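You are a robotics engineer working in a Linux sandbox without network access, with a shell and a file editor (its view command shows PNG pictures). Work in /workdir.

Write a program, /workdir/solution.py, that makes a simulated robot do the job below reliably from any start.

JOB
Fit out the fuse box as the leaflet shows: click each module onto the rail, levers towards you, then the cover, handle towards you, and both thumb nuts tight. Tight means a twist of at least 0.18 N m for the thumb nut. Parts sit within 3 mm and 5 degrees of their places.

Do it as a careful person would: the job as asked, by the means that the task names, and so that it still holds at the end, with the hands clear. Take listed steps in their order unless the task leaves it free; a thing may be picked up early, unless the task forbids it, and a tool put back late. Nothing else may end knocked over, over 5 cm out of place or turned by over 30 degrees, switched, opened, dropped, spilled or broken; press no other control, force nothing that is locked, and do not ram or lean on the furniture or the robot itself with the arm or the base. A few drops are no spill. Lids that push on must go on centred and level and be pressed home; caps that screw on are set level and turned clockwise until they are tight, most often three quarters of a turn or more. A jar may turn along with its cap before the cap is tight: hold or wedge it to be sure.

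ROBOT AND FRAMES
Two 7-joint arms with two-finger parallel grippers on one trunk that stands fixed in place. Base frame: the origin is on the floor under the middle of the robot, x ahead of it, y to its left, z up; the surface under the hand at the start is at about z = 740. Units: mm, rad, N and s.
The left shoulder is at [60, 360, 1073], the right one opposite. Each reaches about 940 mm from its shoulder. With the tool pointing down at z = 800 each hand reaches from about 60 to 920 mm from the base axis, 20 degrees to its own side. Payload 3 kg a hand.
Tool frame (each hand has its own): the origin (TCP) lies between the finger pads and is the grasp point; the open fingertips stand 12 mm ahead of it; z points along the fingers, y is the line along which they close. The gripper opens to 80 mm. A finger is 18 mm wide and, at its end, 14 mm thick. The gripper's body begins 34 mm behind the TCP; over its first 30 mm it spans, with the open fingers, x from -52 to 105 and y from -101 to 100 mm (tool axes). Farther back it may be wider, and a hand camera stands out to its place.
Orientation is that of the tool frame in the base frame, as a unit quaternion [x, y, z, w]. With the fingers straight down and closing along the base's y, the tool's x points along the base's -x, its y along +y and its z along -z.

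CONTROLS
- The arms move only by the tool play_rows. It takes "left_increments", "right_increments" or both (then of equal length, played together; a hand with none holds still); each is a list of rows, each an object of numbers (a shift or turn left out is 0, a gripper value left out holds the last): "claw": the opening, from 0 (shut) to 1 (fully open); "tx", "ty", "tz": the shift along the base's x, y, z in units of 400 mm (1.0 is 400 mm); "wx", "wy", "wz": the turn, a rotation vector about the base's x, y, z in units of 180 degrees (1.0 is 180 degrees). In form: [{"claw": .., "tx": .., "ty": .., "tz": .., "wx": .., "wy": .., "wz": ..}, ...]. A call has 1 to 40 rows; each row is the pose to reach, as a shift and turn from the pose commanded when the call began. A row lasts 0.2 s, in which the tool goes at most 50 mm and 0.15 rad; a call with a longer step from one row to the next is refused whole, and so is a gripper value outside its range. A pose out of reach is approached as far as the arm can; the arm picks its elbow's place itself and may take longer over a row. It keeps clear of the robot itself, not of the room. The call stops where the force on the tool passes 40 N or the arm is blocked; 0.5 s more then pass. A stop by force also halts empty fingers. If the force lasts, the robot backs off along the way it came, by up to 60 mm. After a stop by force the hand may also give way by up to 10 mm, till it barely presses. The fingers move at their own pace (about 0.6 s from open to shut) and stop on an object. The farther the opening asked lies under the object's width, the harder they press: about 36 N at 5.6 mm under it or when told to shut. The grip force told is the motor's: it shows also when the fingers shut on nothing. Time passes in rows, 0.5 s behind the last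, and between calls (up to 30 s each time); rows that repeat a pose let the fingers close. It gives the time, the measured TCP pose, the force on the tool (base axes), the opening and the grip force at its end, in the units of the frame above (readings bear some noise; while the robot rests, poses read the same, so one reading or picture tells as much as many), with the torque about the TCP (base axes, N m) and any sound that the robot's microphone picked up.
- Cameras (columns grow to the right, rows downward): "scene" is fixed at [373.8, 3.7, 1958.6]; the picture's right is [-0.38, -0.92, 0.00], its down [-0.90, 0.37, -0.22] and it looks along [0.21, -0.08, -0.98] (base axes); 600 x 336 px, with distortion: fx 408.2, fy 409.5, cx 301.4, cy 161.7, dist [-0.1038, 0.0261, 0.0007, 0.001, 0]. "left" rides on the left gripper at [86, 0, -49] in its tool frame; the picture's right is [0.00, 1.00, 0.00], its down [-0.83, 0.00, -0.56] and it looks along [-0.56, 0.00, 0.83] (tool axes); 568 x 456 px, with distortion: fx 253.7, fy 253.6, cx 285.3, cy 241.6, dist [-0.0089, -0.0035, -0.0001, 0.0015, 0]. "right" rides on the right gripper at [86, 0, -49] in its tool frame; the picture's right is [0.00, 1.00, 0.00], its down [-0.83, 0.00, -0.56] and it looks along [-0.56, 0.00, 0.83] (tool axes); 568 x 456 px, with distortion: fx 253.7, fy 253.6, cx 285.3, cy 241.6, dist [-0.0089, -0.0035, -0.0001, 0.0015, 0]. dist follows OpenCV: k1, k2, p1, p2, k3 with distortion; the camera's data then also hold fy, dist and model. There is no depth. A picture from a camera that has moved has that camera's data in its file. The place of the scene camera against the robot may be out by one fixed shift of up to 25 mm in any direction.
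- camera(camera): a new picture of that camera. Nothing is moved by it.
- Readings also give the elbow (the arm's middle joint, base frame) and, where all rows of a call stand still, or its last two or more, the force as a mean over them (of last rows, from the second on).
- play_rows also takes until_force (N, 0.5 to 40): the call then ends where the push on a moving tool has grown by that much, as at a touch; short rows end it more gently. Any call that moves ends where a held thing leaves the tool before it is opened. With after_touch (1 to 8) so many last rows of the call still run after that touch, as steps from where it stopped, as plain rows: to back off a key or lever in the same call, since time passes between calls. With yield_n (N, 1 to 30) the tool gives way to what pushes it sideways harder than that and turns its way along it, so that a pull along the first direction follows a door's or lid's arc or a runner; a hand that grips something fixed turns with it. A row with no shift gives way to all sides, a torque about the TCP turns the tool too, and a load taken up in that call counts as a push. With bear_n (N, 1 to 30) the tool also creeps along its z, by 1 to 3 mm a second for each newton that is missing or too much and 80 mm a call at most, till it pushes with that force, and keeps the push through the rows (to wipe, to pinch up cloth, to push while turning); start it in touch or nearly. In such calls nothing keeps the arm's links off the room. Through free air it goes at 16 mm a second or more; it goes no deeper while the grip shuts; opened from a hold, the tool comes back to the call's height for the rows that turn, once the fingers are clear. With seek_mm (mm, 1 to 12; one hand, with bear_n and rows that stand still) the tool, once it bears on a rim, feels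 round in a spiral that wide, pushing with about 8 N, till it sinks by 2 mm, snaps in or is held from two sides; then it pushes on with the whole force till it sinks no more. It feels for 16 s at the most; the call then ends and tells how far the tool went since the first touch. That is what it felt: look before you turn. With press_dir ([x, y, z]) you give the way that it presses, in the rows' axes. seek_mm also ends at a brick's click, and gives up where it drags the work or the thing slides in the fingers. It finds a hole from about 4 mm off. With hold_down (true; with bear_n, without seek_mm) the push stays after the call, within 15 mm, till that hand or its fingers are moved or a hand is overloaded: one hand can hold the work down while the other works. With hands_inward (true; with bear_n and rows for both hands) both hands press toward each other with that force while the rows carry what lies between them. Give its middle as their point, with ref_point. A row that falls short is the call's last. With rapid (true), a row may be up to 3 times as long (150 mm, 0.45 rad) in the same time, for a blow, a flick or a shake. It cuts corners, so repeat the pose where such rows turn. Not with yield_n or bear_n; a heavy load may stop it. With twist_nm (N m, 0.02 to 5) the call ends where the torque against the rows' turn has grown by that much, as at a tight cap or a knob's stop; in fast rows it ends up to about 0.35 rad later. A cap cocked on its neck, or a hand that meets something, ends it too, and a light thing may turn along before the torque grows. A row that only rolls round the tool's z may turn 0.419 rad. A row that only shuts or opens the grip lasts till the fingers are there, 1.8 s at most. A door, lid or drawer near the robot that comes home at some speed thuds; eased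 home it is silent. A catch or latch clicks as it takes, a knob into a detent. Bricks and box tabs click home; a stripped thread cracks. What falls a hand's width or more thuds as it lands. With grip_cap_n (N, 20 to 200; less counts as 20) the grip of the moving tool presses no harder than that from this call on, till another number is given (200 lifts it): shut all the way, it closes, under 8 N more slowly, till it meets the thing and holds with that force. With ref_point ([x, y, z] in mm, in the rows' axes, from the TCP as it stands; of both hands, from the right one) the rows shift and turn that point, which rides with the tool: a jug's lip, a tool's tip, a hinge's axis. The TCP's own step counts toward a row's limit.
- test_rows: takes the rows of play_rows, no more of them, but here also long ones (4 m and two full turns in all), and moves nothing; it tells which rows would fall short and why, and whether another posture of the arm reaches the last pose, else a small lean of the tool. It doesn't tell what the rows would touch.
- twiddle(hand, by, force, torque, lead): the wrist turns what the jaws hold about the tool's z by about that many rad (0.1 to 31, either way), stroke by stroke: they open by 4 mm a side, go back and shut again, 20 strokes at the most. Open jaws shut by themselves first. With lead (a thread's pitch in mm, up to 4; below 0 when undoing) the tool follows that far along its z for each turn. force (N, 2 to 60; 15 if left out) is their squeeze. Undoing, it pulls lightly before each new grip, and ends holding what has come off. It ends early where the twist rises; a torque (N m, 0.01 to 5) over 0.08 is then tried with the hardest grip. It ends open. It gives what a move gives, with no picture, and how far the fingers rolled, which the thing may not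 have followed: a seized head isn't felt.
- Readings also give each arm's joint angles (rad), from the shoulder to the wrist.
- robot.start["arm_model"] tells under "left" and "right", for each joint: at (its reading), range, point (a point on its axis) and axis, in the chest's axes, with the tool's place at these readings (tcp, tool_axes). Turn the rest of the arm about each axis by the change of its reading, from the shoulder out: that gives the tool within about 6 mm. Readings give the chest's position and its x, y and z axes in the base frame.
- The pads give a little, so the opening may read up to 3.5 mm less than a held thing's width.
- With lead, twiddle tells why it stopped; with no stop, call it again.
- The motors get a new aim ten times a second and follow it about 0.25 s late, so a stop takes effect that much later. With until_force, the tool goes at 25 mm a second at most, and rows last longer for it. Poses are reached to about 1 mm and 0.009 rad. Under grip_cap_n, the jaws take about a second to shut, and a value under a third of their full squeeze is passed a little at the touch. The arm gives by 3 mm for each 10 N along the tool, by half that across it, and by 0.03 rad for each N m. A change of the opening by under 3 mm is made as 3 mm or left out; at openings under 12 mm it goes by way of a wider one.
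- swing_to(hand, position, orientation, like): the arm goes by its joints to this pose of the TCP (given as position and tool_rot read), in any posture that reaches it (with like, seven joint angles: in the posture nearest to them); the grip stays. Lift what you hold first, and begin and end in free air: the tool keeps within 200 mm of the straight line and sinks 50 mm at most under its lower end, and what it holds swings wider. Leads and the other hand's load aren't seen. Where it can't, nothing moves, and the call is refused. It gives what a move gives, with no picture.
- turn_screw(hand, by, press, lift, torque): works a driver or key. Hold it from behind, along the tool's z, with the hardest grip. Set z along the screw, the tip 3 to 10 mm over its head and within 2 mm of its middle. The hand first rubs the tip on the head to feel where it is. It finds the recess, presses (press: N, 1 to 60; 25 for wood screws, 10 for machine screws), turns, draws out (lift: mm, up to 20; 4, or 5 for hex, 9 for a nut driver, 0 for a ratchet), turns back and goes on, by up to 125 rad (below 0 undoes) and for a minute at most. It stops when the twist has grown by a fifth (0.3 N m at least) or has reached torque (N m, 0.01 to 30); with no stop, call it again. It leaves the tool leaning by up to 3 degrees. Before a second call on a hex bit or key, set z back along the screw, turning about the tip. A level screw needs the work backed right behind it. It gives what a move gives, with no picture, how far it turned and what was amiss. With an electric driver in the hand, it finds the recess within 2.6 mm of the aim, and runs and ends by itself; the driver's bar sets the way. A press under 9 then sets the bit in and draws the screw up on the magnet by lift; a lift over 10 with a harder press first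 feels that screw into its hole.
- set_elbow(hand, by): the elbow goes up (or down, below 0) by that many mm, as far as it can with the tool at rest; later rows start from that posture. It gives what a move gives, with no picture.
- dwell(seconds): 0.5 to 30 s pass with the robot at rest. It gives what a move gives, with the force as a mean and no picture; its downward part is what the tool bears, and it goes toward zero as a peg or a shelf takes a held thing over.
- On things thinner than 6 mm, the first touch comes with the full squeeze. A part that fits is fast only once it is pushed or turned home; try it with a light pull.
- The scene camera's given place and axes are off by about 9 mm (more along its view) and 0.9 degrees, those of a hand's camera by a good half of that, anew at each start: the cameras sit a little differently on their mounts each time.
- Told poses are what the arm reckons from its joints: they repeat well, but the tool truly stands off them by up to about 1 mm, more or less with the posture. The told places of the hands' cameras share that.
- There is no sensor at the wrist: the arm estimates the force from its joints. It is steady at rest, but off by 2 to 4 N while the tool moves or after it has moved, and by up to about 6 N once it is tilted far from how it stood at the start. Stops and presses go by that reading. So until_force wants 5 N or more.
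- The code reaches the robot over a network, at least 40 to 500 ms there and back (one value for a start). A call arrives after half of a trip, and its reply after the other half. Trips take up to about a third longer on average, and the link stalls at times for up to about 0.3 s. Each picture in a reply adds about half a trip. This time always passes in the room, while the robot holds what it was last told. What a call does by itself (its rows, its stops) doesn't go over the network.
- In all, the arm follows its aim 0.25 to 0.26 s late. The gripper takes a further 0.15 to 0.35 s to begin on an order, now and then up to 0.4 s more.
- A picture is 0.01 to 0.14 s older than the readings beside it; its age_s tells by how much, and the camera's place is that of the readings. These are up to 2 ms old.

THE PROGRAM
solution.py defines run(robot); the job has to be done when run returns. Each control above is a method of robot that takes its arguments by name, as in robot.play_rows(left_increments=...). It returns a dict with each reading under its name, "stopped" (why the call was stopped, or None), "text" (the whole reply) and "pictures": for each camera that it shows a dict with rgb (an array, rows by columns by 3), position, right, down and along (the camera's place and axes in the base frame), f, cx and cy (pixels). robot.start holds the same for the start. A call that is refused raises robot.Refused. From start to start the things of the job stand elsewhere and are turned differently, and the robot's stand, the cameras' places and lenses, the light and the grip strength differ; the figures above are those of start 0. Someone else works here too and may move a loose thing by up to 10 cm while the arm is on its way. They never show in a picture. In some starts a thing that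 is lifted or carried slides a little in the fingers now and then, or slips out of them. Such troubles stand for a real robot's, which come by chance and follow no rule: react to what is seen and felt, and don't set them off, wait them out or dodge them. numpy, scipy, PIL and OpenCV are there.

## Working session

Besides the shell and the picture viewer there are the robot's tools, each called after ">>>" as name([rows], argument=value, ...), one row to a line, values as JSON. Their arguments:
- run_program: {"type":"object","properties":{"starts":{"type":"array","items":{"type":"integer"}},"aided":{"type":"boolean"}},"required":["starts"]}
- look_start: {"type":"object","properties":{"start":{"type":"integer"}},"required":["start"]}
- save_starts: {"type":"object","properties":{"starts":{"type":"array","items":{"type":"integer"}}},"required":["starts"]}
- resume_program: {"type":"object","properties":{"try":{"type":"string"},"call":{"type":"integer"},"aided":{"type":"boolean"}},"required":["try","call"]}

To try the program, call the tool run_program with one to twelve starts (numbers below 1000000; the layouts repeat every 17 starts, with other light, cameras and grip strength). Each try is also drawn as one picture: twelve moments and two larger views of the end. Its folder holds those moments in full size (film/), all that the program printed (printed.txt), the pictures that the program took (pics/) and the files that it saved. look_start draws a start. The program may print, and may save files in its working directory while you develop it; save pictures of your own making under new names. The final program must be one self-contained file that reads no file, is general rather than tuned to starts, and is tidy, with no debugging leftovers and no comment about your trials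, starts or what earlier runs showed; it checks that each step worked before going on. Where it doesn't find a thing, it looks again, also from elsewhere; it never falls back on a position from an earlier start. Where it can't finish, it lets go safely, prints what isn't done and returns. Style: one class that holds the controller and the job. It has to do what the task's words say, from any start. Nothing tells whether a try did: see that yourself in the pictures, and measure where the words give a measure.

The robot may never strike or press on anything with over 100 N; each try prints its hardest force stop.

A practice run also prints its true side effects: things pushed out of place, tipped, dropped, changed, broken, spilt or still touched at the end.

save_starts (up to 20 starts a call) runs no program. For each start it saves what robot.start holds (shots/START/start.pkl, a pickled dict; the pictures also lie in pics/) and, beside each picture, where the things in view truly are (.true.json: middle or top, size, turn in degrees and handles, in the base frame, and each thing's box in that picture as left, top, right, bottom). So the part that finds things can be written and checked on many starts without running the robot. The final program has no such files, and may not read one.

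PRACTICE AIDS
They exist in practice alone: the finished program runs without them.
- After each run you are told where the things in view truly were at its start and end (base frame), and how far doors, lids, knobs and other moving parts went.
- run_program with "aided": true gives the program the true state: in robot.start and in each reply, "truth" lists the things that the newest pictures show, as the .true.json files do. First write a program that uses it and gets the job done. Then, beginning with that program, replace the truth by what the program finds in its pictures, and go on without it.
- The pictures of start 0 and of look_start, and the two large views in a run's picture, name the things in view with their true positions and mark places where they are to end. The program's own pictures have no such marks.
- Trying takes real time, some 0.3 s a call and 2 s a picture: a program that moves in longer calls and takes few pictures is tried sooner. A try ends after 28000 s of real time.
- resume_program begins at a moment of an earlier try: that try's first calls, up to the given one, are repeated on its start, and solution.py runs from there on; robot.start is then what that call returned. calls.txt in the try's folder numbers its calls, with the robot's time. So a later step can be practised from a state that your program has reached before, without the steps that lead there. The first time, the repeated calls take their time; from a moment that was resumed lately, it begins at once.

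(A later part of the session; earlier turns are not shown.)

```bash
cd /workdir; sed -n 921,1260p runs/016_start100/printed.txt | cut -c1-330
```

```text
== first nut 939.8
  plan first nut weighed (13, 2) cpu 129
      0 right part [ 613. -429.  740.] [-0. -0.  1.] grip [ 0.   0.  14.7] w 25 lean 0 yaw 84 posture [483.  22. -46.] cost 0.2
      2 right part [676. -31. 809.] [-0.  0.  1.] grip [ 0.   0.  14.7] w 25 lean 0 yaw 30 posture [612.  45.  43.] cost 0.0
      > r [ 625.  -170.8  920. ] miss [ 0.  -0.4  0.   0.   0.   0. ] F [ 0.4  2.3 -0.3] w 40.0 
      > r [ 613.4 -428.7  920. ] miss [0.8 0.2 0.3 0.  0.  0.2] F [-0.8  0.5 -0.3] w 40.0 swing [-0.12  0.24  0.    2.18 -0.    0.72 -1.59] got [-0.12  0.24 -0.    2.18  0.    0.72 -1.59]
  [v143] right [ 614.2 -428.5  920.3] t 944.8 cpu 129
    found first nut 0.94 0.53 [ 612.8 -429.6  740.1] [-0. -0.  1.] 84 of 1
      > r [ 612.8 -429.6  799.8] miss [-0.   0.3 -0.9  0.   0.2 -0.1] F [-0.3  0.1  0.2] w 40.0 
  [v144] right [ 612.8 -429.3  798.9] t 946.9 cpu 129
    found first nut 0.94 0.37 [ 613.7 -429.3  740.1] [ 0. -0.  1.] 84 of 1
      > r [ 613.7 -429.3  754.8] miss [-0.3  0.1  0.9  0.   0.2  0.2] F [ 0.9  2.1 -0.7] w 40.0 {'until_force': 8}
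      > r [ 613.4 -429.2  755.7] miss [-0.4 -0.3  0.   0.   0.   0. ] F [ 0.9  1.1 -0.6] w 25.2 
      > r [ 613.  -429.5  785.7] miss [-0.2 -0.3  0.4  0.   0.   0. ] F [ 0.2 -0.4 -0.2] w 25.2 
      > r [ 612.8 -429.8  920. ] miss [ 0.   0.6 -0.5  0.   0.   0. ] F [ 1.8  0.9 -1. ] w 25.2 
  plan first nut weighed (4, 2) cpu 130
      0 right part [ 613. -429.  904.] [0. 0. 1.] grip [-0.3  0.  15.6] w 25 lean 0 yaw 84 posture [473.  41. -46.] cost 0.0
      5 right part [676. -31. 809.] [0. 0. 1.] grip [-0.3  0.  15.6] w 25 lean 0 yaw -240 posture [611.  45. -47.] cost 0.0
      > r [675.7 -31.3 920. ] miss [-0.3  1.3  0.6 -0.  -0.   0.1] F [ 1.   0.9 -0.2] w 25.2 swing [ 0.49  0.62  0.    1.58  0.    0.95 -1.6 ] got [ 0.48  0.61  0.01  1.58 -0.01  0.95 -1.6 ]
      > r [675.7 -31.3 869.4] miss [-0.3 -0.8 -0.6  0.  -0.2 -0. ] F [0.3 1.5 0.1] w 25.2 
      > r [675.7 -31.3 846.4] miss [ 0.3 -0.8  0.3  0.  -0.2 -0. ] F [ 0.2  0.6 -0.2] w 25.2 
  [v145] right [676.  -32.1 846.7] t 959.3 cpu 130
    grip first nut 0.88 [28, 30, 30, 30, 24, 0, 6, 16, 1, -1, -1, -16] [-1.81  0.29  0.35  0.05 -0.73  0.  ]
    case 0.61 111 [ 674.45 -171.28  739.56] 0.18
      > r [675.2 -32.8 827.1] miss [ 0.2  0.9  3.6  0.1  0.  -0.2] F [ 1.4  1.1 -1.4] w 25.0 {'until_force': 8} stopped in row 11 (right hand): the force on the tool changed by as much as was asked; the commanded pose now lies on the row's line, as far along as the tool g
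      > r [675.2 -32.8 827.1] miss [ 0.3  0.9  3.5 -0.   0.1  0.3] F [-2.3  0.8  4.6] w 25.0 {'until_force': 8}
      > r [675.5 -31.9 830.6] miss [-0.1  0.   0.   0.   0.   0. ] F [-1.7  1.   4.6] w 25.0 {'bear_n': 6}
    nut depth 6.5
      > r [674.8 -30.7 829.7] miss [0. 0. 0. 0. 0. 0.] F [-0.9  1.7 -1.2] w 39.5 twiddle fingers rolled: 6.999 strokes: 4
      > r [674.9 -30.5 829.7] miss [0. 0. 0. 0. 0. 0.] F [-0.7  0.6 -1.2] w 39.5 twiddle fingers rolled: 6.999 strokes: 4
      > r [674.9 -30.5 829.8] miss [0. 0. 0. 0. 0. 0.] F [0.5 0.3 0.4] w 40.0 twiddle fingers rolled: 6.999 strokes: 4
      > r [674.7 -30.4 829.2] miss [0. 0. 0. 0. 0. 0.] F [-0.1 -0.3 -1.1] w 39.5 twiddle fingers rolled: 6.999 strokes: 4
      > r [675.  -30.9 828.8] miss [0. 0. 0. 0. 0. 0.] F [ 0.   0.2 -0.4] w 38.7 twiddle fingers rolled: 6.999 strokes: 3
      > r [674.8 -30.6 828.4] miss [0. 0. 0. 0. 0. 0.] F [-0.3  1.7 -0.2] w 36.9 twiddle fingers rolled: 2.705 strokes: 3 stopped: the twist at the wrist rose to the torque asked for
      > r [674.5 -30.6 829. ] miss [0. 0. 0. 0. 0. 0.] F [0.6 0.8 0.1] w 37.7 twiddle fingers rolled: -6.999 strokes: 4
      > r [674.5 -30.7 829.3] miss [0. 0. 0. 0. 0. 0.] F [ 0.   0.5 -0.7] w 37.7 twiddle fingers rolled: -6.999 strokes: 3
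      > r [674.4 -30.7 830. ] miss [0. 0. 0. 0. 0. 0.] F [ 0.6  0.8 -0.5] w 37.7 twiddle fingers rolled: -6.999 strokes: 4
      > r [674.2 -30.5 831.3] miss [0. 0. 0. 0. 0. 0.] F [ 0.6  0.7 -1. ] w 37.7 twiddle fingers rolled: -6.999 strokes: 4
      > r [673.6 -30.3 831.7] miss [0. 0. 0. 0. 0. 0.] F [-0.1  1.  -0.2] w 37.7 twiddle fingers rolled: -6.999 strokes: 4
      > r [674.1 -30.3 837.4] miss [0. 0. 0. 0. 0. 0.] F [-0.6  0.2 -0.2] w 23.7 twiddle fingers rolled: -4.538 strokes: 2 stopped: it has come off its thread and is still held
      > r [674.1 -30.3 849.4] miss [0.2 0.3 0.3 0.  0.  0. ] F [-0.7  0.8 -0.4] w 23.4 
      > r [675.2 -32.8 846.1] miss [ 0.6 -0.1  0.7  0.2  0.2  0.3] F [-0.1  1.9 -1. ] w 23.4 
  [v146] right [675.8 -32.9 846.8] t 1360.8 cpu 132
    grip first nut 0.88 [-8, -8, 20, 18, 10, 9, -9, -7, -2, 4, -4, -11] [-0.35  0.07  4.68  0.01 -1.74 -0.  ]
    case 0.65 112 [ 673.84 -171.03  739.51] 0.37
      > r [674.  -32.2 850.8] miss [-0.6 -0.2 -1.  -0.4 -0.3 -0.1] F [ 0.3  2.3 -1.6] w 23.4 
  [v147] right [673.4 -32.4 849.8] t 1362.5 cpu 133
    grip first nut 0.87 [33, 33, 33, 32, 31, 8, -12, -5, -13, -3, -3, 1] [ 0.05  0.   -0.05 -0.   -0.07 -0.  ]
    case 0.72 151 [ 674.28 -170.59  739.9 ] 0.39
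      > r [674.4 -31.6 832.1] miss [ 0.   0.5  2.9  0.1  0.1 -0.1] F [0.5 0.8 0.2] w 23.4 {'until_force': 8} stopped in row 10 (right hand): the force on the tool changed by as much as was asked; the commanded pose now lies on the row's line, as far along as the tool g
      > r [674.4 -31.6 832.1] miss [-0.1  0.5  2.9  0.2  0.   0.2] F [0.1 0.8 5.1] w 23.4 {'until_force': 8}
      > r [674.3 -31.1 835. ] miss [0.  0.  0.  0.  0.  0.1] F [-0.1  0.4  6.5] w 23.4 {'bear_n': 6}
    nut depth 5.93
      > r [673.8 -30.1 833.8] miss [0. 0. 0. 0. 0. 0.] F [-0.6  0.  -0.1] w 37.7 twiddle fingers rolled: 6.999 strokes: 4
      > r [673.6 -30.2 833.8] miss [0. 0. 0. 0. 0. 0.] F [-0.7  0.7 -0.5] w 37.7 twiddle fingers rolled: 6.999 strokes: 4
      > r [673.8 -30.2 833.1] miss [0. 0. 0. 0. 0. 0.] F [-0.4  0.4 -0.6] w 37.7 twiddle fingers rolled: 6.999 strokes: 4
      > r [674.1 -30.2 832.4] miss [0. 0. 0. 0. 0. 0.] F [ 0.9  0.5 -1. ] w 37.7 twiddle fingers rolled: 6.999 strokes: 4
      > r [674.  -30.  831.5] miss [0. 0. 0. 0. 0. 0.] F [-1.3  0.7 -0.3] w 37.7 twiddle fingers rolled: 6.999 strokes: 3
      > r [674.  -29.8 831.5] miss [0. 0. 0. 0. 0. 0.] F [-0.7  0.5 -0.9] w 37.7 twiddle fingers rolled: 3.386 strokes: 4 stopped: the twist at the wrist rose to the torque asked for
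      > r [674.  -29.8 831.5] miss [0. 0. 0. 0. 0. 0.] F [-0.4  0.4 -0.8] w 40.8 
      > r [673.4 -27.2 884.4] miss [-0.1 -0.4  0.5  0.   0.   0. ] F [-0.9  0.1 -1.6] w 40.8 
  [v148] right [673.3 -27.6 884.9] t 1559.2 cpu 134
    case 0.75 124 [ 674.45 -169.83  739.84] 0.28
    seated first nut 0.93 [ 0.13 -0.63  0.08  0.11 -0.    0.  ]
== second nut 1559.2
  plan second nut weighed (2, 2) cpu 135
      0 right part [ 578. -505.  740.] [0. 0. 1.] grip [ 0.   0.  14.7] w 25 lean 0 yaw 56 posture [463.  20. -26.] cost 0.11
      8 right part [ 675. -310.  808.] [0. 0. 1.] grip [ 0.   0.  14.7] w 25 lean 0 yaw -60 posture [531.  35. 109.] cost 0.0
      > r [673.3 -27.6 920. ] miss [0.4 0.2 0.3 0.  0.  0. ] F [ 1.   0.5 -0.8] w 40.8 
      > r [ 577.9 -504.6  920. ] miss [-0.7 -0.5  0.3 -0.  -0.1  0.2] F [-1.2  0.5 -0.7] w 40.8 swing [-0.27  0.19 -0.    2.26 -0.    0.7  -1.24] got [-0.29  0.18  0.01  2.26 -0.01  0.69 -1.25]
  [v149] right [ 577.2 -505.1  920.3] t 1563.2 cpu 135
    found second nut 0.94 0.48 [ 577.9 -505.1  740.1] [-0. -0.  1.] -34 of 1
      > r [ 577.9 -505.1  799.8] miss [ 0.4  0.4  0.3  0.   0.2 -0.2] F [ 0.2  0.5 -0.7] w 40.8 
  [v150] right [ 578.3 -504.7  800.1] t 1565.3 cpu 135
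    found second nut 0.94 0.38 [ 577.8 -504.7  740.1] [-0.  0.  1.] -34 of 1
      > r [ 577.8 -504.7  754.8] miss [ 0.2 -0.1 -0.5  0.   0.2 -0.3] F [-0.6  0.4  0.6] w 40.8 {'until_force': 8}
      > r [ 578.  -504.8  754.3] miss [ 0.   0.  -0.1  0.  -0.   0.5] F [-0.5  0.2  0.1] w 23.4 
      > r [ 578.  -504.8  784.2] miss [0.2 0.  0.  0.  0.  0. ] F [0.6 1.7 0.5] w 23.4 
      > r [ 578.2 -504.8  920. ] miss [-1.   0.5 -1.   0.1  0.2 -0.1] F [-0.2  0.9 -1.3] w 23.4 
  plan second nut weighed (10, 2) cpu 136
      0 right part [ 577. -504.  905.] [-0.  0.  1.] grip [ 0.   0.  14.1] w 25 lean 0 yaw 56 posture [454.  40. -27.] cost 0.0
      8 right part [ 675. -310.  808.] [0. 0. 1.] grip [ 0.   0.  14.1] w 25 lean 0 yaw -60 posture [531.  35. 109.] cost 0.13
      > r [ 675.1 -309.8  920. ] miss [-0.1 -0.1  0.4  0.   0.1  0.2] F [ 0.3 -0.2 -0.5] w 23.4 swing [ 0.08  0.39 -0.    1.95  0.    0.8   1.12] got [ 0.12  0.39 -0.04  1.95  0.03  0.81  1.1 ]
      > r [ 675.1 -309.8  867.5] miss [-0.1  0.6 -0.4  0.1 -0.1 -0.3] F [-1.5  1.6 -0.1] w 23.4 
      > r [ 675.1 -309.8  844.5] miss [ 0.3 -0.4 -0.1  0.1 -0.1  0.1] F [-0.2  0.7 -1.3] w 23.4 
  [v151] right [ 675.4 -310.2  844.4] t 1579.3 cpu 136
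    grip second nut 0.9 [20, 21, 20, 20, 11, -14, -14, 0, -5, -6, -13, -12] [-1.12  0.28  0.66  0.02 -0.42  0.  ]
    case 0.68 126 [ 674.87 -169.63  740.55] 0.16
      > r [ 674.5 -308.9  826.9] miss [-0.  -1.6  2.6  0.   0.  -0.3] F [-1.4 -1.8  2.2] w 23.4 {'until_force': 8} stopped in row 10 (right hand): the force on the tool changed by as much as was asked; the commanded pose now lies on the row's line, as far along as the tool g
      > r [ 674.5 -308.9  826.9] miss [-0.1 -1.6  2.5 -0.1  0.   0.1] F [ 0.3 -5.4  5.1] w 23.4 {'until_force': 8}
      > r [ 674.4 -310.5  829.4] miss [0.1 0.  0.  0.  0.  0. ] F [ 0.2 -5.5  5.3] w 23.4 {'bear_n': 6}
    nut depth 5.53
      > r [ 674.5 -310.6  829. ] miss [0. 0. 0. 0. 0. 0.] F [-1.2  0.4 -1.1] w 37.7 twiddle fingers rolled: 6.999 strokes: 3
      > r [ 674.5 -310.7  828.3] miss [0. 0. 0. 0. 0. 0.] F [-1.1 -0.2 -0.2] w 37.7 twiddle fingers rolled: 6.999 strokes: 4
      > r [ 675.3 -310.7  828.1] miss [0. 0. 0. 0. 0. 0.] F [-0.8  0.3  0.6] w 37.7 twiddle fingers rolled: 6.999 strokes: 4
      > r [ 674.5 -310.5  828.3] miss [0. 0. 0. 0. 0. 0.] F [0.7 1.  0.1] w 37.7 twiddle fingers rolled: 6.999 strokes: 4
      > r [ 674.4 -310.5  828. ] miss [0. 0. 0. 0. 0. 0.] F [-0.9  1.8 -1.2] w 37.7 twiddle fingers rolled: 6.999 strokes: 3
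      > r [ 674.3 -310.6  827.4] miss [0. 0. 0. 0. 0. 0.] F [-0.2 -0.2 -1.7] w 36.9 twiddle fingers rolled: 3.246 strokes: 3 stopped: the twist at the wrist rose to the torque asked for
      > r [ 674.  -310.6  827.9] miss [0. 0. 0. 0. 0. 0.] F [ 0.2  0.6 -2.1] w 37.7 twiddle fingers rolled: -6.999 strokes: 4
      > r [ 673.8 -311.   828.5] miss [0. 0. 0. 0. 0. 0.] F [-0.8  0.3 -1.1] w 37.7 twiddle fingers rolled: -6.999 strokes: 3
      > r [ 674.2 -310.9  829.2] miss [0. 0. 0. 0. 0. 0.] F [-0.8  0.4 -0.6] w 37.7 twiddle fingers rolled: -6.999 strokes: 4
      > r [ 674.2 -310.5  830.4] miss [0. 0. 0. 0. 0. 0.] F [ 1.1  0.8 -0.8] w 37.7 twiddle fingers rolled: -6.999 strokes: 4
      > r [ 673.2 -310.1  831.7] miss [0. 0. 0. 0. 0. 0.] F [ 0.5  1.  -0.4] w 37.7 twiddle fingers rolled: -6.999 strokes: 4
      > r [ 674.2 -310.4  837.8] miss [0. 0. 0. 0. 0. 0.] F [-1.5 -0.1 -0.5] w 23.7 twiddle fingers rolled: -4.538 strokes: 2 stopped: it has come off its thread and is still held
      > r [ 674.2 -310.4  849.8] miss [ 0.6 -0.3 -0.1  0.   0.   0. ] F [-0.2  0.8 -1.7] w 23.4 
      > r [ 674.5 -308.9  845.9] miss [  0.2  -1.5   2.1  -1.5   0.6 -45.6] F [ 0.   0.5 -1.1] w 23.4  right hand out of reach, approached as far as the arm can: row 4 (row 4: joint 7 at its end (1 is at the shoulder); short by 1.0 mm and 0.105 rad)
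  [v152] right [ 674.7 -310.4  848. ] t 1987.6 cpu 138
    grip second nut 0.9 [-11, -11, 24, 25, 16, 20, 5, -1, -2, -8, -17, -14] [ 0.32  0.21  3.06  0.11  1.59 -0.  ]
    case 0.57 102 [ 674.02 -169.8   739.25] 0.2
      > r [ 673.5 -309.1  847.6] miss [  1.1  -1.3   0.4   0.2   1.  -45.6] F [ 0.1  0.6 -1.1] w 23.4  right hand out of reach, approached as far as the arm can: row 1 (row 1: joint 7 at its end (1 is at the shoulder); short by 0.0 mm and 0.14 rad)
  [v153] right [ 674.6 -310.4  848. ] t 1989.8 cpu 139
    grip second nut 0.9 [33, 33, 33, 29, 10, 29, 6, 1, 0, -1, -9, -6] [-0.02  0.02  0.02  0.07  0.04 -0.  ]
    case 0.6 101 [ 673.78 -169.81  739.17] 0.24
      > r [ 673.3 -309.1  847.5] miss [  1.3  -1.3   0.5   0.2   1.1 -45.7] F [ 0.2  0.5 -1.2] w 23.4  right hand out of reach, approached as far as the arm can: row 1 (row 1: joint 7 at its end (1 is at the shoulder); short by 0.0 mm and 0.14 rad)
  [v154] right [ 674.6 -310.4  848. ] t 1991.4 cpu 140
    grip second nut 0.9 [34, 33, 34, 29, 11, 30, 6, 2, 0, -2, -6, -13] [ 0.   -0.01 -0.01  0.06  0.   -0.  ]
    case 0.59 101 [ 673.73 -169.8   739.15] 0.27
      > r [ 673.3 -309.1  828.5] miss [  1.3  -1.3  19.5   0.2   1.1 -45.7] F [ 0.1  0.6 -1.2] w 23.4 {'until_force': 8} right hand out of reach, approached as far as the arm can: row 2 (row 2: joint 7 at its end (1 is at the shoulder); short by 1.0 mm and 0.105 rad)
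      > r [ 674.6 -310.4  848. ] miss [ -1.2   0.1 -16.2   0.1  -0.1   0.1] F [-2.8  2.7  0.7] w 23.4 {'bear_n': 6}
    nut depth 6.34
      > r [ 674.6 -310.5  830.8] miss [0. 0. 0. 0. 0. 0.] F [ 1.1  0.4 -0.8] w 37.7 twiddle fingers rolled: 6.999 strokes: 3
      > r [ 674.2 -310.8  830.9] miss [0. 0. 0. 0. 0. 0.] F [ 1.  -0.2 -2.6] w 37.7 twiddle fingers rolled: 6.999 strokes: 4
      > r [ 674.2 -310.6  830.7] miss [0. 0. 0. 0. 0. 0.] F [-1.4  0.8 -0.5] w 37.7 twiddle fingers rolled: 6.999 strokes: 4
      > r [ 674.3 -310.7  830.4] miss [0. 0. 0. 0. 0. 0.] F [ 0.5  1.2 -0.4] w 37.7 twiddle fingers rolled: 6.999 strokes: 3
      > r [ 674.3 -310.8  830.3] miss [0. 0. 0. 0. 0. 0.] F [ 0.2  0.2 -1.2] w 37.7 twiddle fingers rolled: 6.999 strokes: 4
      > r [ 674.2 -310.4  829.7] miss [0. 0. 0. 0. 0. 0.] F [-0.5  1.8 -0.7] w 37.4 twiddle fingers rolled: 3.822 strokes: 4 stopped: the twist at the wrist rose to the torque asked for
      > r [ 674.3 -309.7  829.8] miss [0. 0. 0. 0. 0. 0.] F [-2.1  0.8 -0.7] w 38.5 twiddle fingers rolled: -0.035 strokes: 2 stopped: the twist at the wrist rose to the torque asked for
      > r [ 673.4 -309.6  830.7] miss [0. 0. 0. 0. 0. 0.] F [-0.1  0.8  0.5] w 37.7 twiddle fingers rolled: -6.999 strokes: 4
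      > r [ 673.3 -310.4  831.8] miss [0. 0. 0. 0. 0. 0.] F [ 0.2  1.1 -1.8] w 37.7 twiddle fingers rolled: -6.999 strokes: 4
      > r [ 673.9 -310.2  833.3] miss [0. 0. 0. 0. 0. 0.] F [-0.5  2.1 -1. ] w 37.7 twiddle fingers rolled: -6.999 strokes: 3
      > r [ 673.6 -309.8  834.2] miss [0. 0. 0. 0. 0. 0.] F [ 0.   2.8 -1.4] w 37.7 twiddle fingers rolled: -6.999 strokes: 4
      > r [ 673.2 -310.1  834.7] miss [0. 0. 0. 0. 0. 0.] F [ 0.6  2.4 -1. ] w 37.7 twiddle fingers rolled: -6.999 strokes: 4
      > r [ 674.2 -309.9  840.9] miss [0. 0. 0. 0. 0. 0.] F [-1.   1.4 -1.2] w 23.7 twiddle fingers rolled: -5.236 strokes: 3 stopped: it has come off its thread and is still held
      > r [ 674.2 -309.9  852.9] miss [0.  0.  0.2 0.  0.  0. ] F [ 0.4  0.2 -1.3] w 23.4 
      > r [ 673.3 -309.1  847.5] miss [  0.9  -0.4   3.2  -1.2   0.9 -45.1] F [0.3 0.9 0.4] w 23.4  right hand out of reach, approached as far as the arm can: row 5 (row 5: joint 7 at its end (1 is at the shoulder); short by 1.0 mm and 0.105 rad)
< truncated lines 136-205 >
...[-0.34 -0.11 -0.    2.36 -0.07  1.06 -0.31] got [-0.37 -0.12  0.02  2.37 -0.06  1.05 -0.31]
  [v160] right [ 479.6 -520.4 1000.1] t 2982.1 cpu 148
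      > r [ 730. -500. 1000.] miss [ 0.   0.1 -0.4  0.2  0.   0.3] F [0.5 0.5 0.4] w 79.8 swing [-0.2   0.53  0.    1.48 -0.02  1.22 -0.19] got [-0.21  0.54  0.02  1.48 -0.03  1.22 -0.2 ]
  [v161] right [ 730.  -499.9  999.6] t 2984.7 cpu 148
      > r [ 720. -200. 1000.] miss [-0.4  0.7  0.4 -0.1  0.  -0.1] F [0.4 0.4 0. ] w 79.8 swing [ 0.23  0.52 -0.    1.51  0.02  1.2   0.22] got [0.23 0.52 0.01 1.51 0.02 1.2  0.23]
  [v162] right [ 719.6 -199.3 1000.4] t 2986.7 cpu 148
      > r [ 620. -140.  980.] miss [ 0.   0.2 -0.5  0.1  0.1 -0.1] F [0.9 0.5 0.5] w 79.8 swing [ 0.48  0.25 -0.15  2.    0.27  0.89  1.56] got [ 0.42  0.25 -0.09  2.    0.26  0.89  1.57]
  [v163] right [ 620.  -139.8  979.5] t 2989.5 cpu 149
      > r [ 480. -160. 1000.] miss [-0.1 -0.2  0.4  0.3  0.1  0.2] F [-0.9  2.3 -0.3] w 79.8 swing [ 0.41 -0.02 -0.    2.25  0.11  1.16  0.35] got [ 0.39 -0.03  0.01  2.25  0.12  1.16  0.34]
  [v164] right [ 479.9 -160.2 1000.4] t 2992.2 cpu 149
      > r [ 620. -170.  980.] miss [ 0.6 -0.2 -0.2 -0.1  0.3  0.1] F [-0.9  1.1  1. ] w 79.8 swing [ 0.37  0.26 -0.    1.96 -0.19  0.99 -1.09] got [ 0.32  0.26  0.05  1.95 -0.21  1.   -1.08]
  [v165] right [ 620.6 -170.2  979.8] t 2995.3 cpu 149
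      > r [ 620. -480.  980.] miss [-0.3 -0.6  0.5  0.2  0.2  0.1] F [-1.1  0.5  0.6] w 79.8 swing [-0.21  0.18  0.    2.09 -0.    0.88 -1.78] got [-0.21  0.18 -0.    2.08  0.    0.88 -1.79]
  [v166] right [ 619.7 -480.6  980.5] t 2997.3 cpu 149
      > r [ 400. -560. 1050.] miss [-0.2  0.   0.2 -0.1 -0.2 -0. ] F [0.3 0.6 0.3] w 79.8 swing [-0.53 -0.45 -0.    2.58 -0.    1.   -0.53] got [-0.52 -0.45 -0.01  2.59 -0.01  1.   -0.53]
      > l [ 480.  400. 1000.] miss [ 0.4 -0.3  0.   0.1  0.2 -0. ] F [-2.7  0.5  0.3] w 79.8 swing [-0.09 -0.19  0.    2.45 -0.02  1.06 -0.08] got [-0.1  -0.18  0.01  2.44 -0.02  1.06 -0.08]
  [v167] left [ 480.4  399.7 1000. ] t 3001.7 cpu 149
      > l [ 740.  380. 1000.] miss [ 0.1 -0.5 -0.2 -0.1  0.2  0.1] F [-3.3  0.5 -0.4] w 79.8 swing [-0.03  0.52 -0.    1.5  -0.    1.21 -0.03] got [-0.05  0.52  0.03  1.49 -0.02  1.21 -0.02]
  [v168] left [740.1 379.5 999.8] t 3004.4 cpu 149
      > l [ 720.  120. 1000.] miss [ 0.1 -0.8  0.   0.   0.2  0.1] F [-1.2  1.1 -0.6] w 79.8 swing [ 0.34  0.6  -0.    1.38  0.03  1.25  0.33] got [0.34 0.6  0.01 1.37 0.03 1.25 0.33]
  [v169] left [ 720.1  119.2 1000. ] t 3006.2 cpu 149
      > l [620.  60. 980.] miss [ 0.5 -0.1  0.2 -0.2 -0.3  0.3] F [-0.2 -0.6 -0.8] w 79.8 swing [ 0.72  0.34 -0.29  1.88  0.34  0.91  1.64] got [ 0.71  0.34 -0.28  1.88  0.33  0.91  1.65]
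  [v170] left [620.5  59.9 980.2] t 3009.1 cpu 150
      > l [ 480.   80. 1000.] miss [-0.5  0.   0.3  0.2 -0.1 -0. ] F [-1.   0.1 -0.7] w 79.8 swing [0.54 0.08 0.   2.13 0.15 1.17 0.47] got [ 0.66  0.08 -0.12  2.13  0.15  1.17  0.47]
  [v171] left [ 479.5   80.  1000.3] t 3011.7 cpu 150
      > l [620. 100. 980.] miss [ 0.4  0.3  0.  -0.  -0.1 -0. ] F [-3.4 -1.2  0.2] w 79.8 swing [ 0.47  0.34 -0.    1.84 -0.18  1.05 -1.  ] got [ 0.43  0.34  0.04  1.84 -0.2   1.05 -0.99]
  [v172] left [620.4 100.3 980. ] t 3014.8 cpu 150
      > l [620. 400. 980.] miss [ 0.   0.2 -0.1  0.2  0.  -0.2] F [-0.2 -0.7  1.6] w 79.8 swing [-0.07  0.15  0.    2.13 -0.    0.86 -1.64] got [-0.07  0.15  0.    2.13 -0.    0.86 -1.64]
  [v173] left [620.  400.2 979.9] t 3016.8 cpu 150
    found case 0.87 0.06 [ 672.9 -170.4  740.2] [-0.  0.  1.] 0 of 1
    found leaflet 0.83 0.3 [ 875.2 -169.4  740. ] [-0.5  -0.    0.87] 0 of 1
    found holder 0.71 0.9 [677.6 155.6 739.6] [ 0. -0.  1.] 0 of 1
    found case 0.85 0.06 [ 672.9 -170.4  740.2] [-0.  0.  1.] 0 of 1
    found leaflet 0.83 0.3 [ 875.2 -169.4  740. ] [-0.5  -0.    0.87] 0 of 1
    found holder 0.72 0.9 [677.6 155.6 739.6] [ 0. -0.  1.] 0 of 1
    found case 0.85 0.06 [ 672.9 -170.4  740.2] [-0.  0.  1.] 0 of 1
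    found leaflet 0.83 0.3 [ 875.2 -169.4  740. ] [-0.5  -0.    0.87] 0 of 1
    found holder 0.72 0.9 [677.6 155.6 739.6] [ 0. -0.  1.] 0 of 1
      > l [475.9 388.2 997.6] miss [-0.1 -0.1 -0.1 -0.2 -0.   0.2] F [-0.2  0.5 -2. ] w 79.8 swing [-0.06 -0.2   0.    2.46 -0.01  1.05 -0.06] got [-0.08 -0.2   0.02  2.47 -0.01  1.05 -0.06]
  [v174] left [475.8 388.1 997.5] t 3044.0 cpu 174
      > l [734.9 371.  984.6] miss [ 0.5 -0.1  0.1  0.   0.2  0. ] F [-1.8 -0.6  0.5] w 79.8 swing [-0.02  0.52 -0.    1.55 -0.    1.17 -0.02] got [-0.04  0.52  0.03  1.54 -0.02  1.17 -0.  ]
  [v175] left [735.4 370.9 984.7] t 3046.5 cpu 174
      > l [702.  134.5 984.6] miss [0.4 0.7 0.7 0.  0.2 0.1] F [-1.5 -0.2 -1. ] w 79.8 swing [ 0.33  0.53 -0.    1.52  0.03  1.17  0.32] got [0.32 0.53 0.01 1.52 0.02 1.18 0.32]
  [v176] left [702.4 135.2 985.3] t 3048.9 cpu 174
      > l [602.3  37.6 969.5] miss [-0.1  1.  -0.1 -0.3 -0.   0.2] F [-0.4  1.  -1.5] w 79.8 swing [ 0.81  0.35 -0.33  1.91  0.36  0.88  1.67] got [ 0.76  0.34 -0.28  1.91  0.34  0.87  1.68]
  [v177] left [602.2  38.6 969.4] t 3052.6 cpu 174
      > l [464.3  54.  998.2] miss [ 0.   0.2  0.3  0.  -0.1  0. ] F [-0.5  0.1 -1.3] w 79.8 swing [0.6  0.08 0.   2.13 0.16 1.15 0.52] got [ 0.71  0.08 -0.11  2.13  0.17  1.15  0.51]
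  [v178] left [464.3  54.2 998.5] t 3055.2 cpu 174
      > l [598.5  77.5 977.1] miss [ 0.1 -0.2 -0.1 -0.   0.1 -0.1] F [-1.5 -1.4 -0.4] w 79.8 swing [ 0.52  0.32  0.    1.87 -0.18  1.04 -0.95] got [ 0.51  0.33  0.01  1.87 -0.18  1.04 -0.95]
  [v179] left [598.6  77.3 977. ] t 3058.2 cpu 174
      > l [611.8 404.  962.2] miss [ 0.2  0.8 -0.1  0.  -0.2  0.2] F [-2.5  0.2  1. ] w 79.8 swing [-0.08  0.15  0.    2.17 -0.    0.81 -1.65] got [-0.02  0.15 -0.06  2.18  0.01  0.81 -1.66]
  [v180] left [612.  404.8 962.1] t 3060.3 cpu 175
      > l [ 400.  560. 1050.] miss [ 0.   0.7 -0.3 -0.  -0.2  0.2] F [ 1.1 -1.1  1.6] w 79.8 swing [-0.53 -0.45 -0.    2.58 -0.    1.   -0.53] got [-0.51 -0.45 -0.02  2.58 -0.01  1.   -0.52]
      > r [ 471.4 -540.2  996.6] miss [ 0.1 -0.1 -0.4  0.1 -0.1 -0. ] F [-0.8  0.4 -0.6] w 79.8 swing [-0.39 -0.11 -0.    2.37 -0.08  1.04 -0.35] got [-0.4  -0.11  0.01  2.38 -0.07  1.04 -0.35]
  [v181] right [ 471.5 -540.3  996.2] t 3064.4 cpu 175
      > r [ 701.8 -516.9  990.5] miss [ 0.1  0.2  0.3 -0.   0.3 -0.2] F [-1.1  1.8 -1.2] w 79.8 swing [-0.23  0.46  0.    1.62 -0.02  1.15 -0.22] got [-0.23  0.47 -0.01  1.61 -0.02  1.16 -0.22]
  [v182] right [ 701.9 -516.7  990.8] t 3066.7 cpu 175
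      > r [ 693.  -196.7  975.9] miss [-0.7  1.5 -0.2 -0.3 -0.3  0.1] F [-0.7  0.4  0.6] w 79.8 swing [ 0.25  0.46 -0.    1.66  0.02  1.1   0.24] got [0.25 0.45 0.   1.67 0.02 1.1  0.24]
  [v183] right [ 692.3 -195.2  975.7] t 3068.5 cpu 175
      > r [ 605.4 -152.2  977.8] miss [ 0.3  0.2  0.2  0.1 -0.2  0. ] F [ 1.4  1.3 -1.8] w 79.8 swing [ 0.44  0.2  -0.12  2.07  0.26  0.86  1.55] got [ 0.41  0.2  -0.09  2.07  0.26  0.86  1.55]
  [v184] right [ 605.7 -152.   978. ] t 3071.4 cpu 175
      > r [ 466.8 -149.6  977.9] miss [-0.3  0.2  0.6 -0.1  0.1  0.2] F [0.7 1.3 0.1] w 79.8 swing [ 0.44 -0.01  0.    2.3   0.12  1.09  0.37] got [ 0.41 -0.01  0.03  2.3   0.12  1.1   0.37]
  [v185] right [ 466.5 -149.4  978.5] t 3074.1 cpu 175
      > r [ 594.9 -169.1  971.5] miss [ 0.  -0.  -0.4  0.2  0.2  0.1] F [-0.9  1.1 -1.3] w 79.8 swing [ 0.38  0.21 -0.    2.06 -0.2   0.95 -1.07] got [ 0.33  0.21  0.05  2.06 -0.21  0.95 -1.06]
  [v186] right [ 594.9 -169.1  971.1] t 3077.1 cpu 175
      > r [ 590.4 -473.3  964.8] miss [ 0.   1.2  0.1 -0.  -0.   0.2] F [ 1.1  0.2 -0.2] w 79.8 swing [-0.21  0.12  0.    2.21 -0.    0.81 -1.78] got [-0.19  0.12 -0.02  2.21  0.    0.81 -1.78]
  [v187] right [ 590.4 -472.1  964.9] t 3079.9 cpu 175
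    found case 0.94 0.07 [ 672.9 -170.2  740.1] [-0.  0.  1.] 0 of 1
    found leaflet 0.75 0.26 [ 875.3 -171.   740. ] [-0.5  -0.    0.87] 0 of 1
    found holder 0.68 0.88 [677.6 159.2 740. ] [0. 0. 1.] 0 of 4
    found holder 0.69 0.89 [677.6 159.3 740. ] [0. 0. 1.] 0 of 4
    found case 0.93 0.07 [ 672.9 -170.2  740.1] [-0.  0.  1.] 0 of 1
    found leaflet 0.75 0.26 [ 875.3 -171.   740. ] [-0.5  -0.    0.87] 0 of 1
    found holder 0.64 0.88 [677.7 158.7 739.9] [0. 0. 1.] 0 of 1
    found case 0.94 0.07 [ 672.9 -170.2  740.1] [-0.  0.  1.] 0 of 1
    found leaflet 0.75 0.26 [ 875.3 -171.   740. ] [-0.5  -0.    0.87] 0 of 1
    found holder 0.64 0.88 [677.7 158.6 739.9] [0. 0. 1.] 0 of 1
    found second nut 0.99 0.63 [ 671.9 -310.   812.9] [-0.  0.  1.] -74 of 2
  plan second nut weighed (2, 2) cpu 208
      0 right part [ 672. -310.  813.] [-0.  0.  1.] grip [ 0.   0.  14.7] w 25 lean 0 yaw -224 posture [527.  36. -87.] cost 0.0
      8 right part [ 672. -310.  808.] [ 0. -0.  1.] grip [ 0.   0.  14.7] w 25 lean 0 yaw 60 posture [528.  35. -10.] cost 0.0
      > r [ 590.4 -472.1  964.9] miss [ 0.  -1.3  0.   0.   0.  -0.2] F [0.9 0.5 0.1] w 39.8 
      > r [ 671.9 -310.   920. ] miss [-0.3  0.6 -0.3  0.   0.1  0.1] F [-0.8  0.1 -0.3] w 39.8 swing [ 0.08  0.38  0.    1.96  0.    0.8  -2.3 ] got [ 0.06  0.38  0.02  1.97 -0.01  0.8  -2.29]
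  [v188] right [ 671.6 -309.4  919.7] t 3113.8 cpu 209
    found second nut 0.94 0.52 [ 671.5 -310.5  813.3] [-0. -0.  1.] -74 of 1
      > r [ 671.5 -310.6  873. ] miss [ 0.7 -0.4  0.3  0.   0.1 -0.1] F [ 0.1  1.5 -0.3] w 39.8 
  [v189] right [ 672.2 -311.   873.3] t 3115.3 cpu 209
    found second nut 0.94 0.56 [ 672.  -310.7  813.1] [-0. -0.  1.] -74 of 1
      > r [ 672.  -310.7  827.8] miss [ 0.  -0.5 -0.2 -0.  -0.  -0. ] F [-0.4  0.7 -0.2] w 39.8 {'until_force': 8}
      > r [ 672.  -311.2  827.6] miss [ 0.3  0.2  0.1  0.   0.  -0. ] F [0.5 1.3 0.1] w 24.7 
      > r [ 672.3 -311.   857.7] miss [-4.1  4.6 -6.1 -0.2  1.   0.3] F [ -0.3  10.8 -24.6] w 23.4 
      > r [ 668.2 -306.4  920. ] miss [ 1.1 -4.6  2.5 -0.3  0.1 -0.4] F [ -1.6   1.4 -23.6] w 24.7 
  plan second nut weighed (2, 2) cpu 209
      0 right part [ 669. -311.  908.] [ 0. -0.  1.] grip [ 0.4  0.2 14.6] w 25 lean 1 yaw -224 posture [531.  47. -86.] cost 0.0
      11 right part [ 672. -310.  808.] [-0. -0.  1.] grip [ 0.4  0.2 14.6] w 25 lean 0 yaw -210 posture [ 529.   35. -100.] cost 0.0
      > r [ 672.7 -310.6  920. ] miss [ 4.2 -2.  13.3  0.4 -1.1  0.2] F [ 2.3  1.3 -0.7] w 0.0 swing [ 0.08  0.38 -0.    1.96  0.    0.8  -2.53] got [ 0.04  0.36  0.04  1.96 -0.01  0.81 -2.53] heard: thud stopped (right hand): the held thing left the tool; the commanded pose is now the measured one
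Setback: the second nut has slipped out.
      > r [ 676.2 -312.9  973.3] miss [-1.  -0.4 -2.7 -0.1  0.4 -0.2] F [-0.3  0.6 -1.3] w 0.0 
      > r [ 675.2 -313.3  970.6] miss [ 0.   0.  -0.1 -0.  -0.   0.1] F [-0.4  0.7 -1.3] w 79.6 
      > r [ 480. -520. 1000.] miss [-0.5  0.1 -0.1  0.   0.1  0. ] F [-1.2  1.2  0.7] w 79.6 swing [-0.34 -0.11 -0.    2.36 -0.07  1.06 -0.31] got [-0.33 -0.11 -0.02  2.37 -0.07  1.06 -0.3 ]
  [v190] right [ 479.5 -519.9  999.9] t 3131.1 cpu 210
      > r [ 730. -500. 1000.] miss [ 0.2  0.2 -0.2  0.1  0.4 -0.1] F [ 0.6  1.6 -0.4] w 79.6 swing [-0.2   0.53  0.    1.48 -0.02  1.22 -0.19] got [-0.23  0.54  0.04  1.47 -0.04  1.23 -0.18]
  [v191] right [ 730.2 -499.8  999.8] t 3133.6 cpu 210
      > r [ 720. -200. 1000.] miss [-0.2 -0.9 -0.2 -0.1 -0.2 -0.2] F [-0.6  0.6 -1.1] w 79.6 swing [ 0.23  0.52 -0.    1.51  0.02  1.2   0.22] got [0.23 0.51 0.01 1.51 0.02 1.2  0.23]
  [v192] right [ 719.8 -200.9  999.8] t 3136.1 cpu 210
      > r [ 620. -140.  980.] miss [ 0.3 -1.2 -0.6  0.1 -0.1  0. ] F [0.9 0.5 1.4] w 79.6 swing [ 0.48  0.25 -0.15  2.    0.27  0.89  1.56] got [ 0.42  0.25 -0.09  2.    0.26  0.88  1.57]
  [v193] right [ 620.3 -141.2  979.4] t 3139.0 cpu 210
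      > r [ 480. -160. 1000.] miss [ 0.3 -0.5 -0.7  0.   0.1  0. ] F [0.6 1.  0. ] w 79.6 swing [ 0.41 -0.02 -0.    2.25  0.11  1.16  0.35] got [ 0.39 -0.02  0.01  2.25  0.11  1.16  0.35]
  [v194] right [ 480.3 -160.5  999.3] t 3142.5 cpu 210
      > r [ 620. -170.  980.] miss [0.  0.8 0.3 0.1 0.  0.2] F [-1.4  2.4 -0.6] w 79.6 swing [ 0.37  0.26 -0.    1.96 -0.19  0.99 -1.09] got [ 0.32  0.26  0.05  1.96 -0.21  1.   -1.08]
  [v195] right [ 620.  -169.2  980.3] t 3145.5 cpu 210
      > r [ 620. -480.  980.] miss [-0.1  0.9 -0.4 -0.2  0.   0. ] F [ 0.5  0.2 -0.3] w 79.6 swing [-0.21  0.18  0.    2.09 -0.    0.88 -1.78] got [-0.19  0.18 -0.02  2.09  0.    0.88 -1.78]
  [v196] right [ 619.9 -479.1  979.6] t 3148.3 cpu 210
      > r [ 400. -560. 1050.] miss [ 0.2  0.3 -0.1 -0.1 -0.1  0.2] F [0.3 1.2 0.4] w 79.6 swing [-0.53 -0.45 -0.    2.58 -0.    1.   -0.53] got [-0.52 -0.45 -0.01  2.59 -0.01  1.   -0.53]
      > l [ 480.  400. 1000.] miss [ 0.5 -0.5 -0.1  0.  -0.2  0.1] F [-1.9  1.5  0.7] w 79.8 swing [-0.09 -0.19  0.    2.45 -0.02  1.06 -0.08] got [-0.09 -0.19  0.01  2.45 -0.02  1.05 -0.08]
  [v197] left [480.5 399.5 999.9] t 3153.5 cpu 211
      > l [ 740.  380. 1000.] miss [ 0.2 -0.3 -0.3  0.2  0.2  0.2] F [-3.1 -0.6 -1.6] w 79.8 swing [-0.03  0.52 -0.    1.5  -0.    1.21 -0.03] got [-0.05  0.52  0.03  1.49 -0.02  1.22 -0.01]
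  [v198] left [740.2 379.7 999.7] t 3156.1 cpu 211
      > l [ 720.  120. 1000.] miss [ 0.5  0.9 -0.4 -0.1  0.  -0.1] F [-2.6 -0.4 -0.3] w 79.8 swing [ 0.34  0.6  -0.    1.38  0.03  1.25  0.33] got [0.34 0.6  0.01 1.38 0.03 1.25 0.33]
  [v199] left [720.5 120.9 999.6] t 3158.5 cpu 211
      > l [620.  60. 980.] miss [0.3 0.7 0.3 0.2 0.2 0.1] F [-0.3 -0.5  0.5] w 79.8 swing [ 0.72  0.34 -0.29  1.88  0.34  0.91  1.64] got [ 0.71  0.34 -0.28  1.87  0.33  0.92  1.65]
  [v200] left [620.3  60.7 980.3] t 3161.5 cpu 211
      > l [ 480.   80. 1000.] miss [ 0.  -0.4  0.   0.   0.1  0. ] F [-1.6  1.7 -0.7] w 79.8 swing [0.54 0.08 0.   2.13 0.15 1.17 0.47] got [ 0.67  0.08 -0.12  2.13  0.16  1.17  0.46]
  [v201] left [ 480.    79.6 1000. ] t 3164.9 cpu 211
      > l [620. 100. 980.] miss [ 0.3  0.3 -0.3 -0.1  0.  -0.2] F [-3.1  0.   1.2] w 79.8 swing [ 0.47  0.34 -0.    1.84 -0.18  1.05 -1.  ] got [ 0.44  0.34  0.04  1.83 -0.19  1.05 -0.99]
  [v202] left [620.3 100.3 979.7] t 3168.0 cpu 211
      > l [620. 400. 980.] miss [-0.1  0.9  0.1  0.2 -0.1 -0.1] F [-1.   0.   0.4] w 79.8 swing [-0.07  0.15  0.    2.13 -0.    0.86 -1.64] got [-0.07  0.15  0.    2.13 -0.    0.86 -1.64]
  [v203] left [619.9 400.9 980.1] t 3170.2 cpu 211
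    found leaflet 0.76 0.31 [ 875.3 -169.4  740. ] [-0.5   0.    0.87] 0 of 1
    found holder 0.68 0.9 [677.4 157.2 740.1] [ 0. -0.  1.] 0 of 1
    found leaflet 0.77 0.31 [ 875.3 -169.3  740. ] [-0.5   0.    0.87] 0 of 1
    found holder 0.74 0.9 [677.4 156.3 739.7] [ 0. -0.  1.] 0 of 1
    found leaflet 0.77 0.31 [ 875.3 -169.4  740. ] [-0.5   0.    0.87] 0 of 1
    found holder 0.72 0.9 [677.4 156.  739.6] [ 0. -0.  1.] 0 of 1
      > l [460.3 375.2 991.7] miss [ 0.1  0.3 -0.2 -0.1 -0.   0.2] F [-0.9  0.  -0.6] w 79.8 swing [-0.04 -0.24  0.    2.52 -0.01  1.03 -0.03] got [-0.07 -0.24  0.04  2.52  0.01  1.03 -0.04]
  [v204] left [460.4 375.5 991.5] t 3198.0 cpu 236
```

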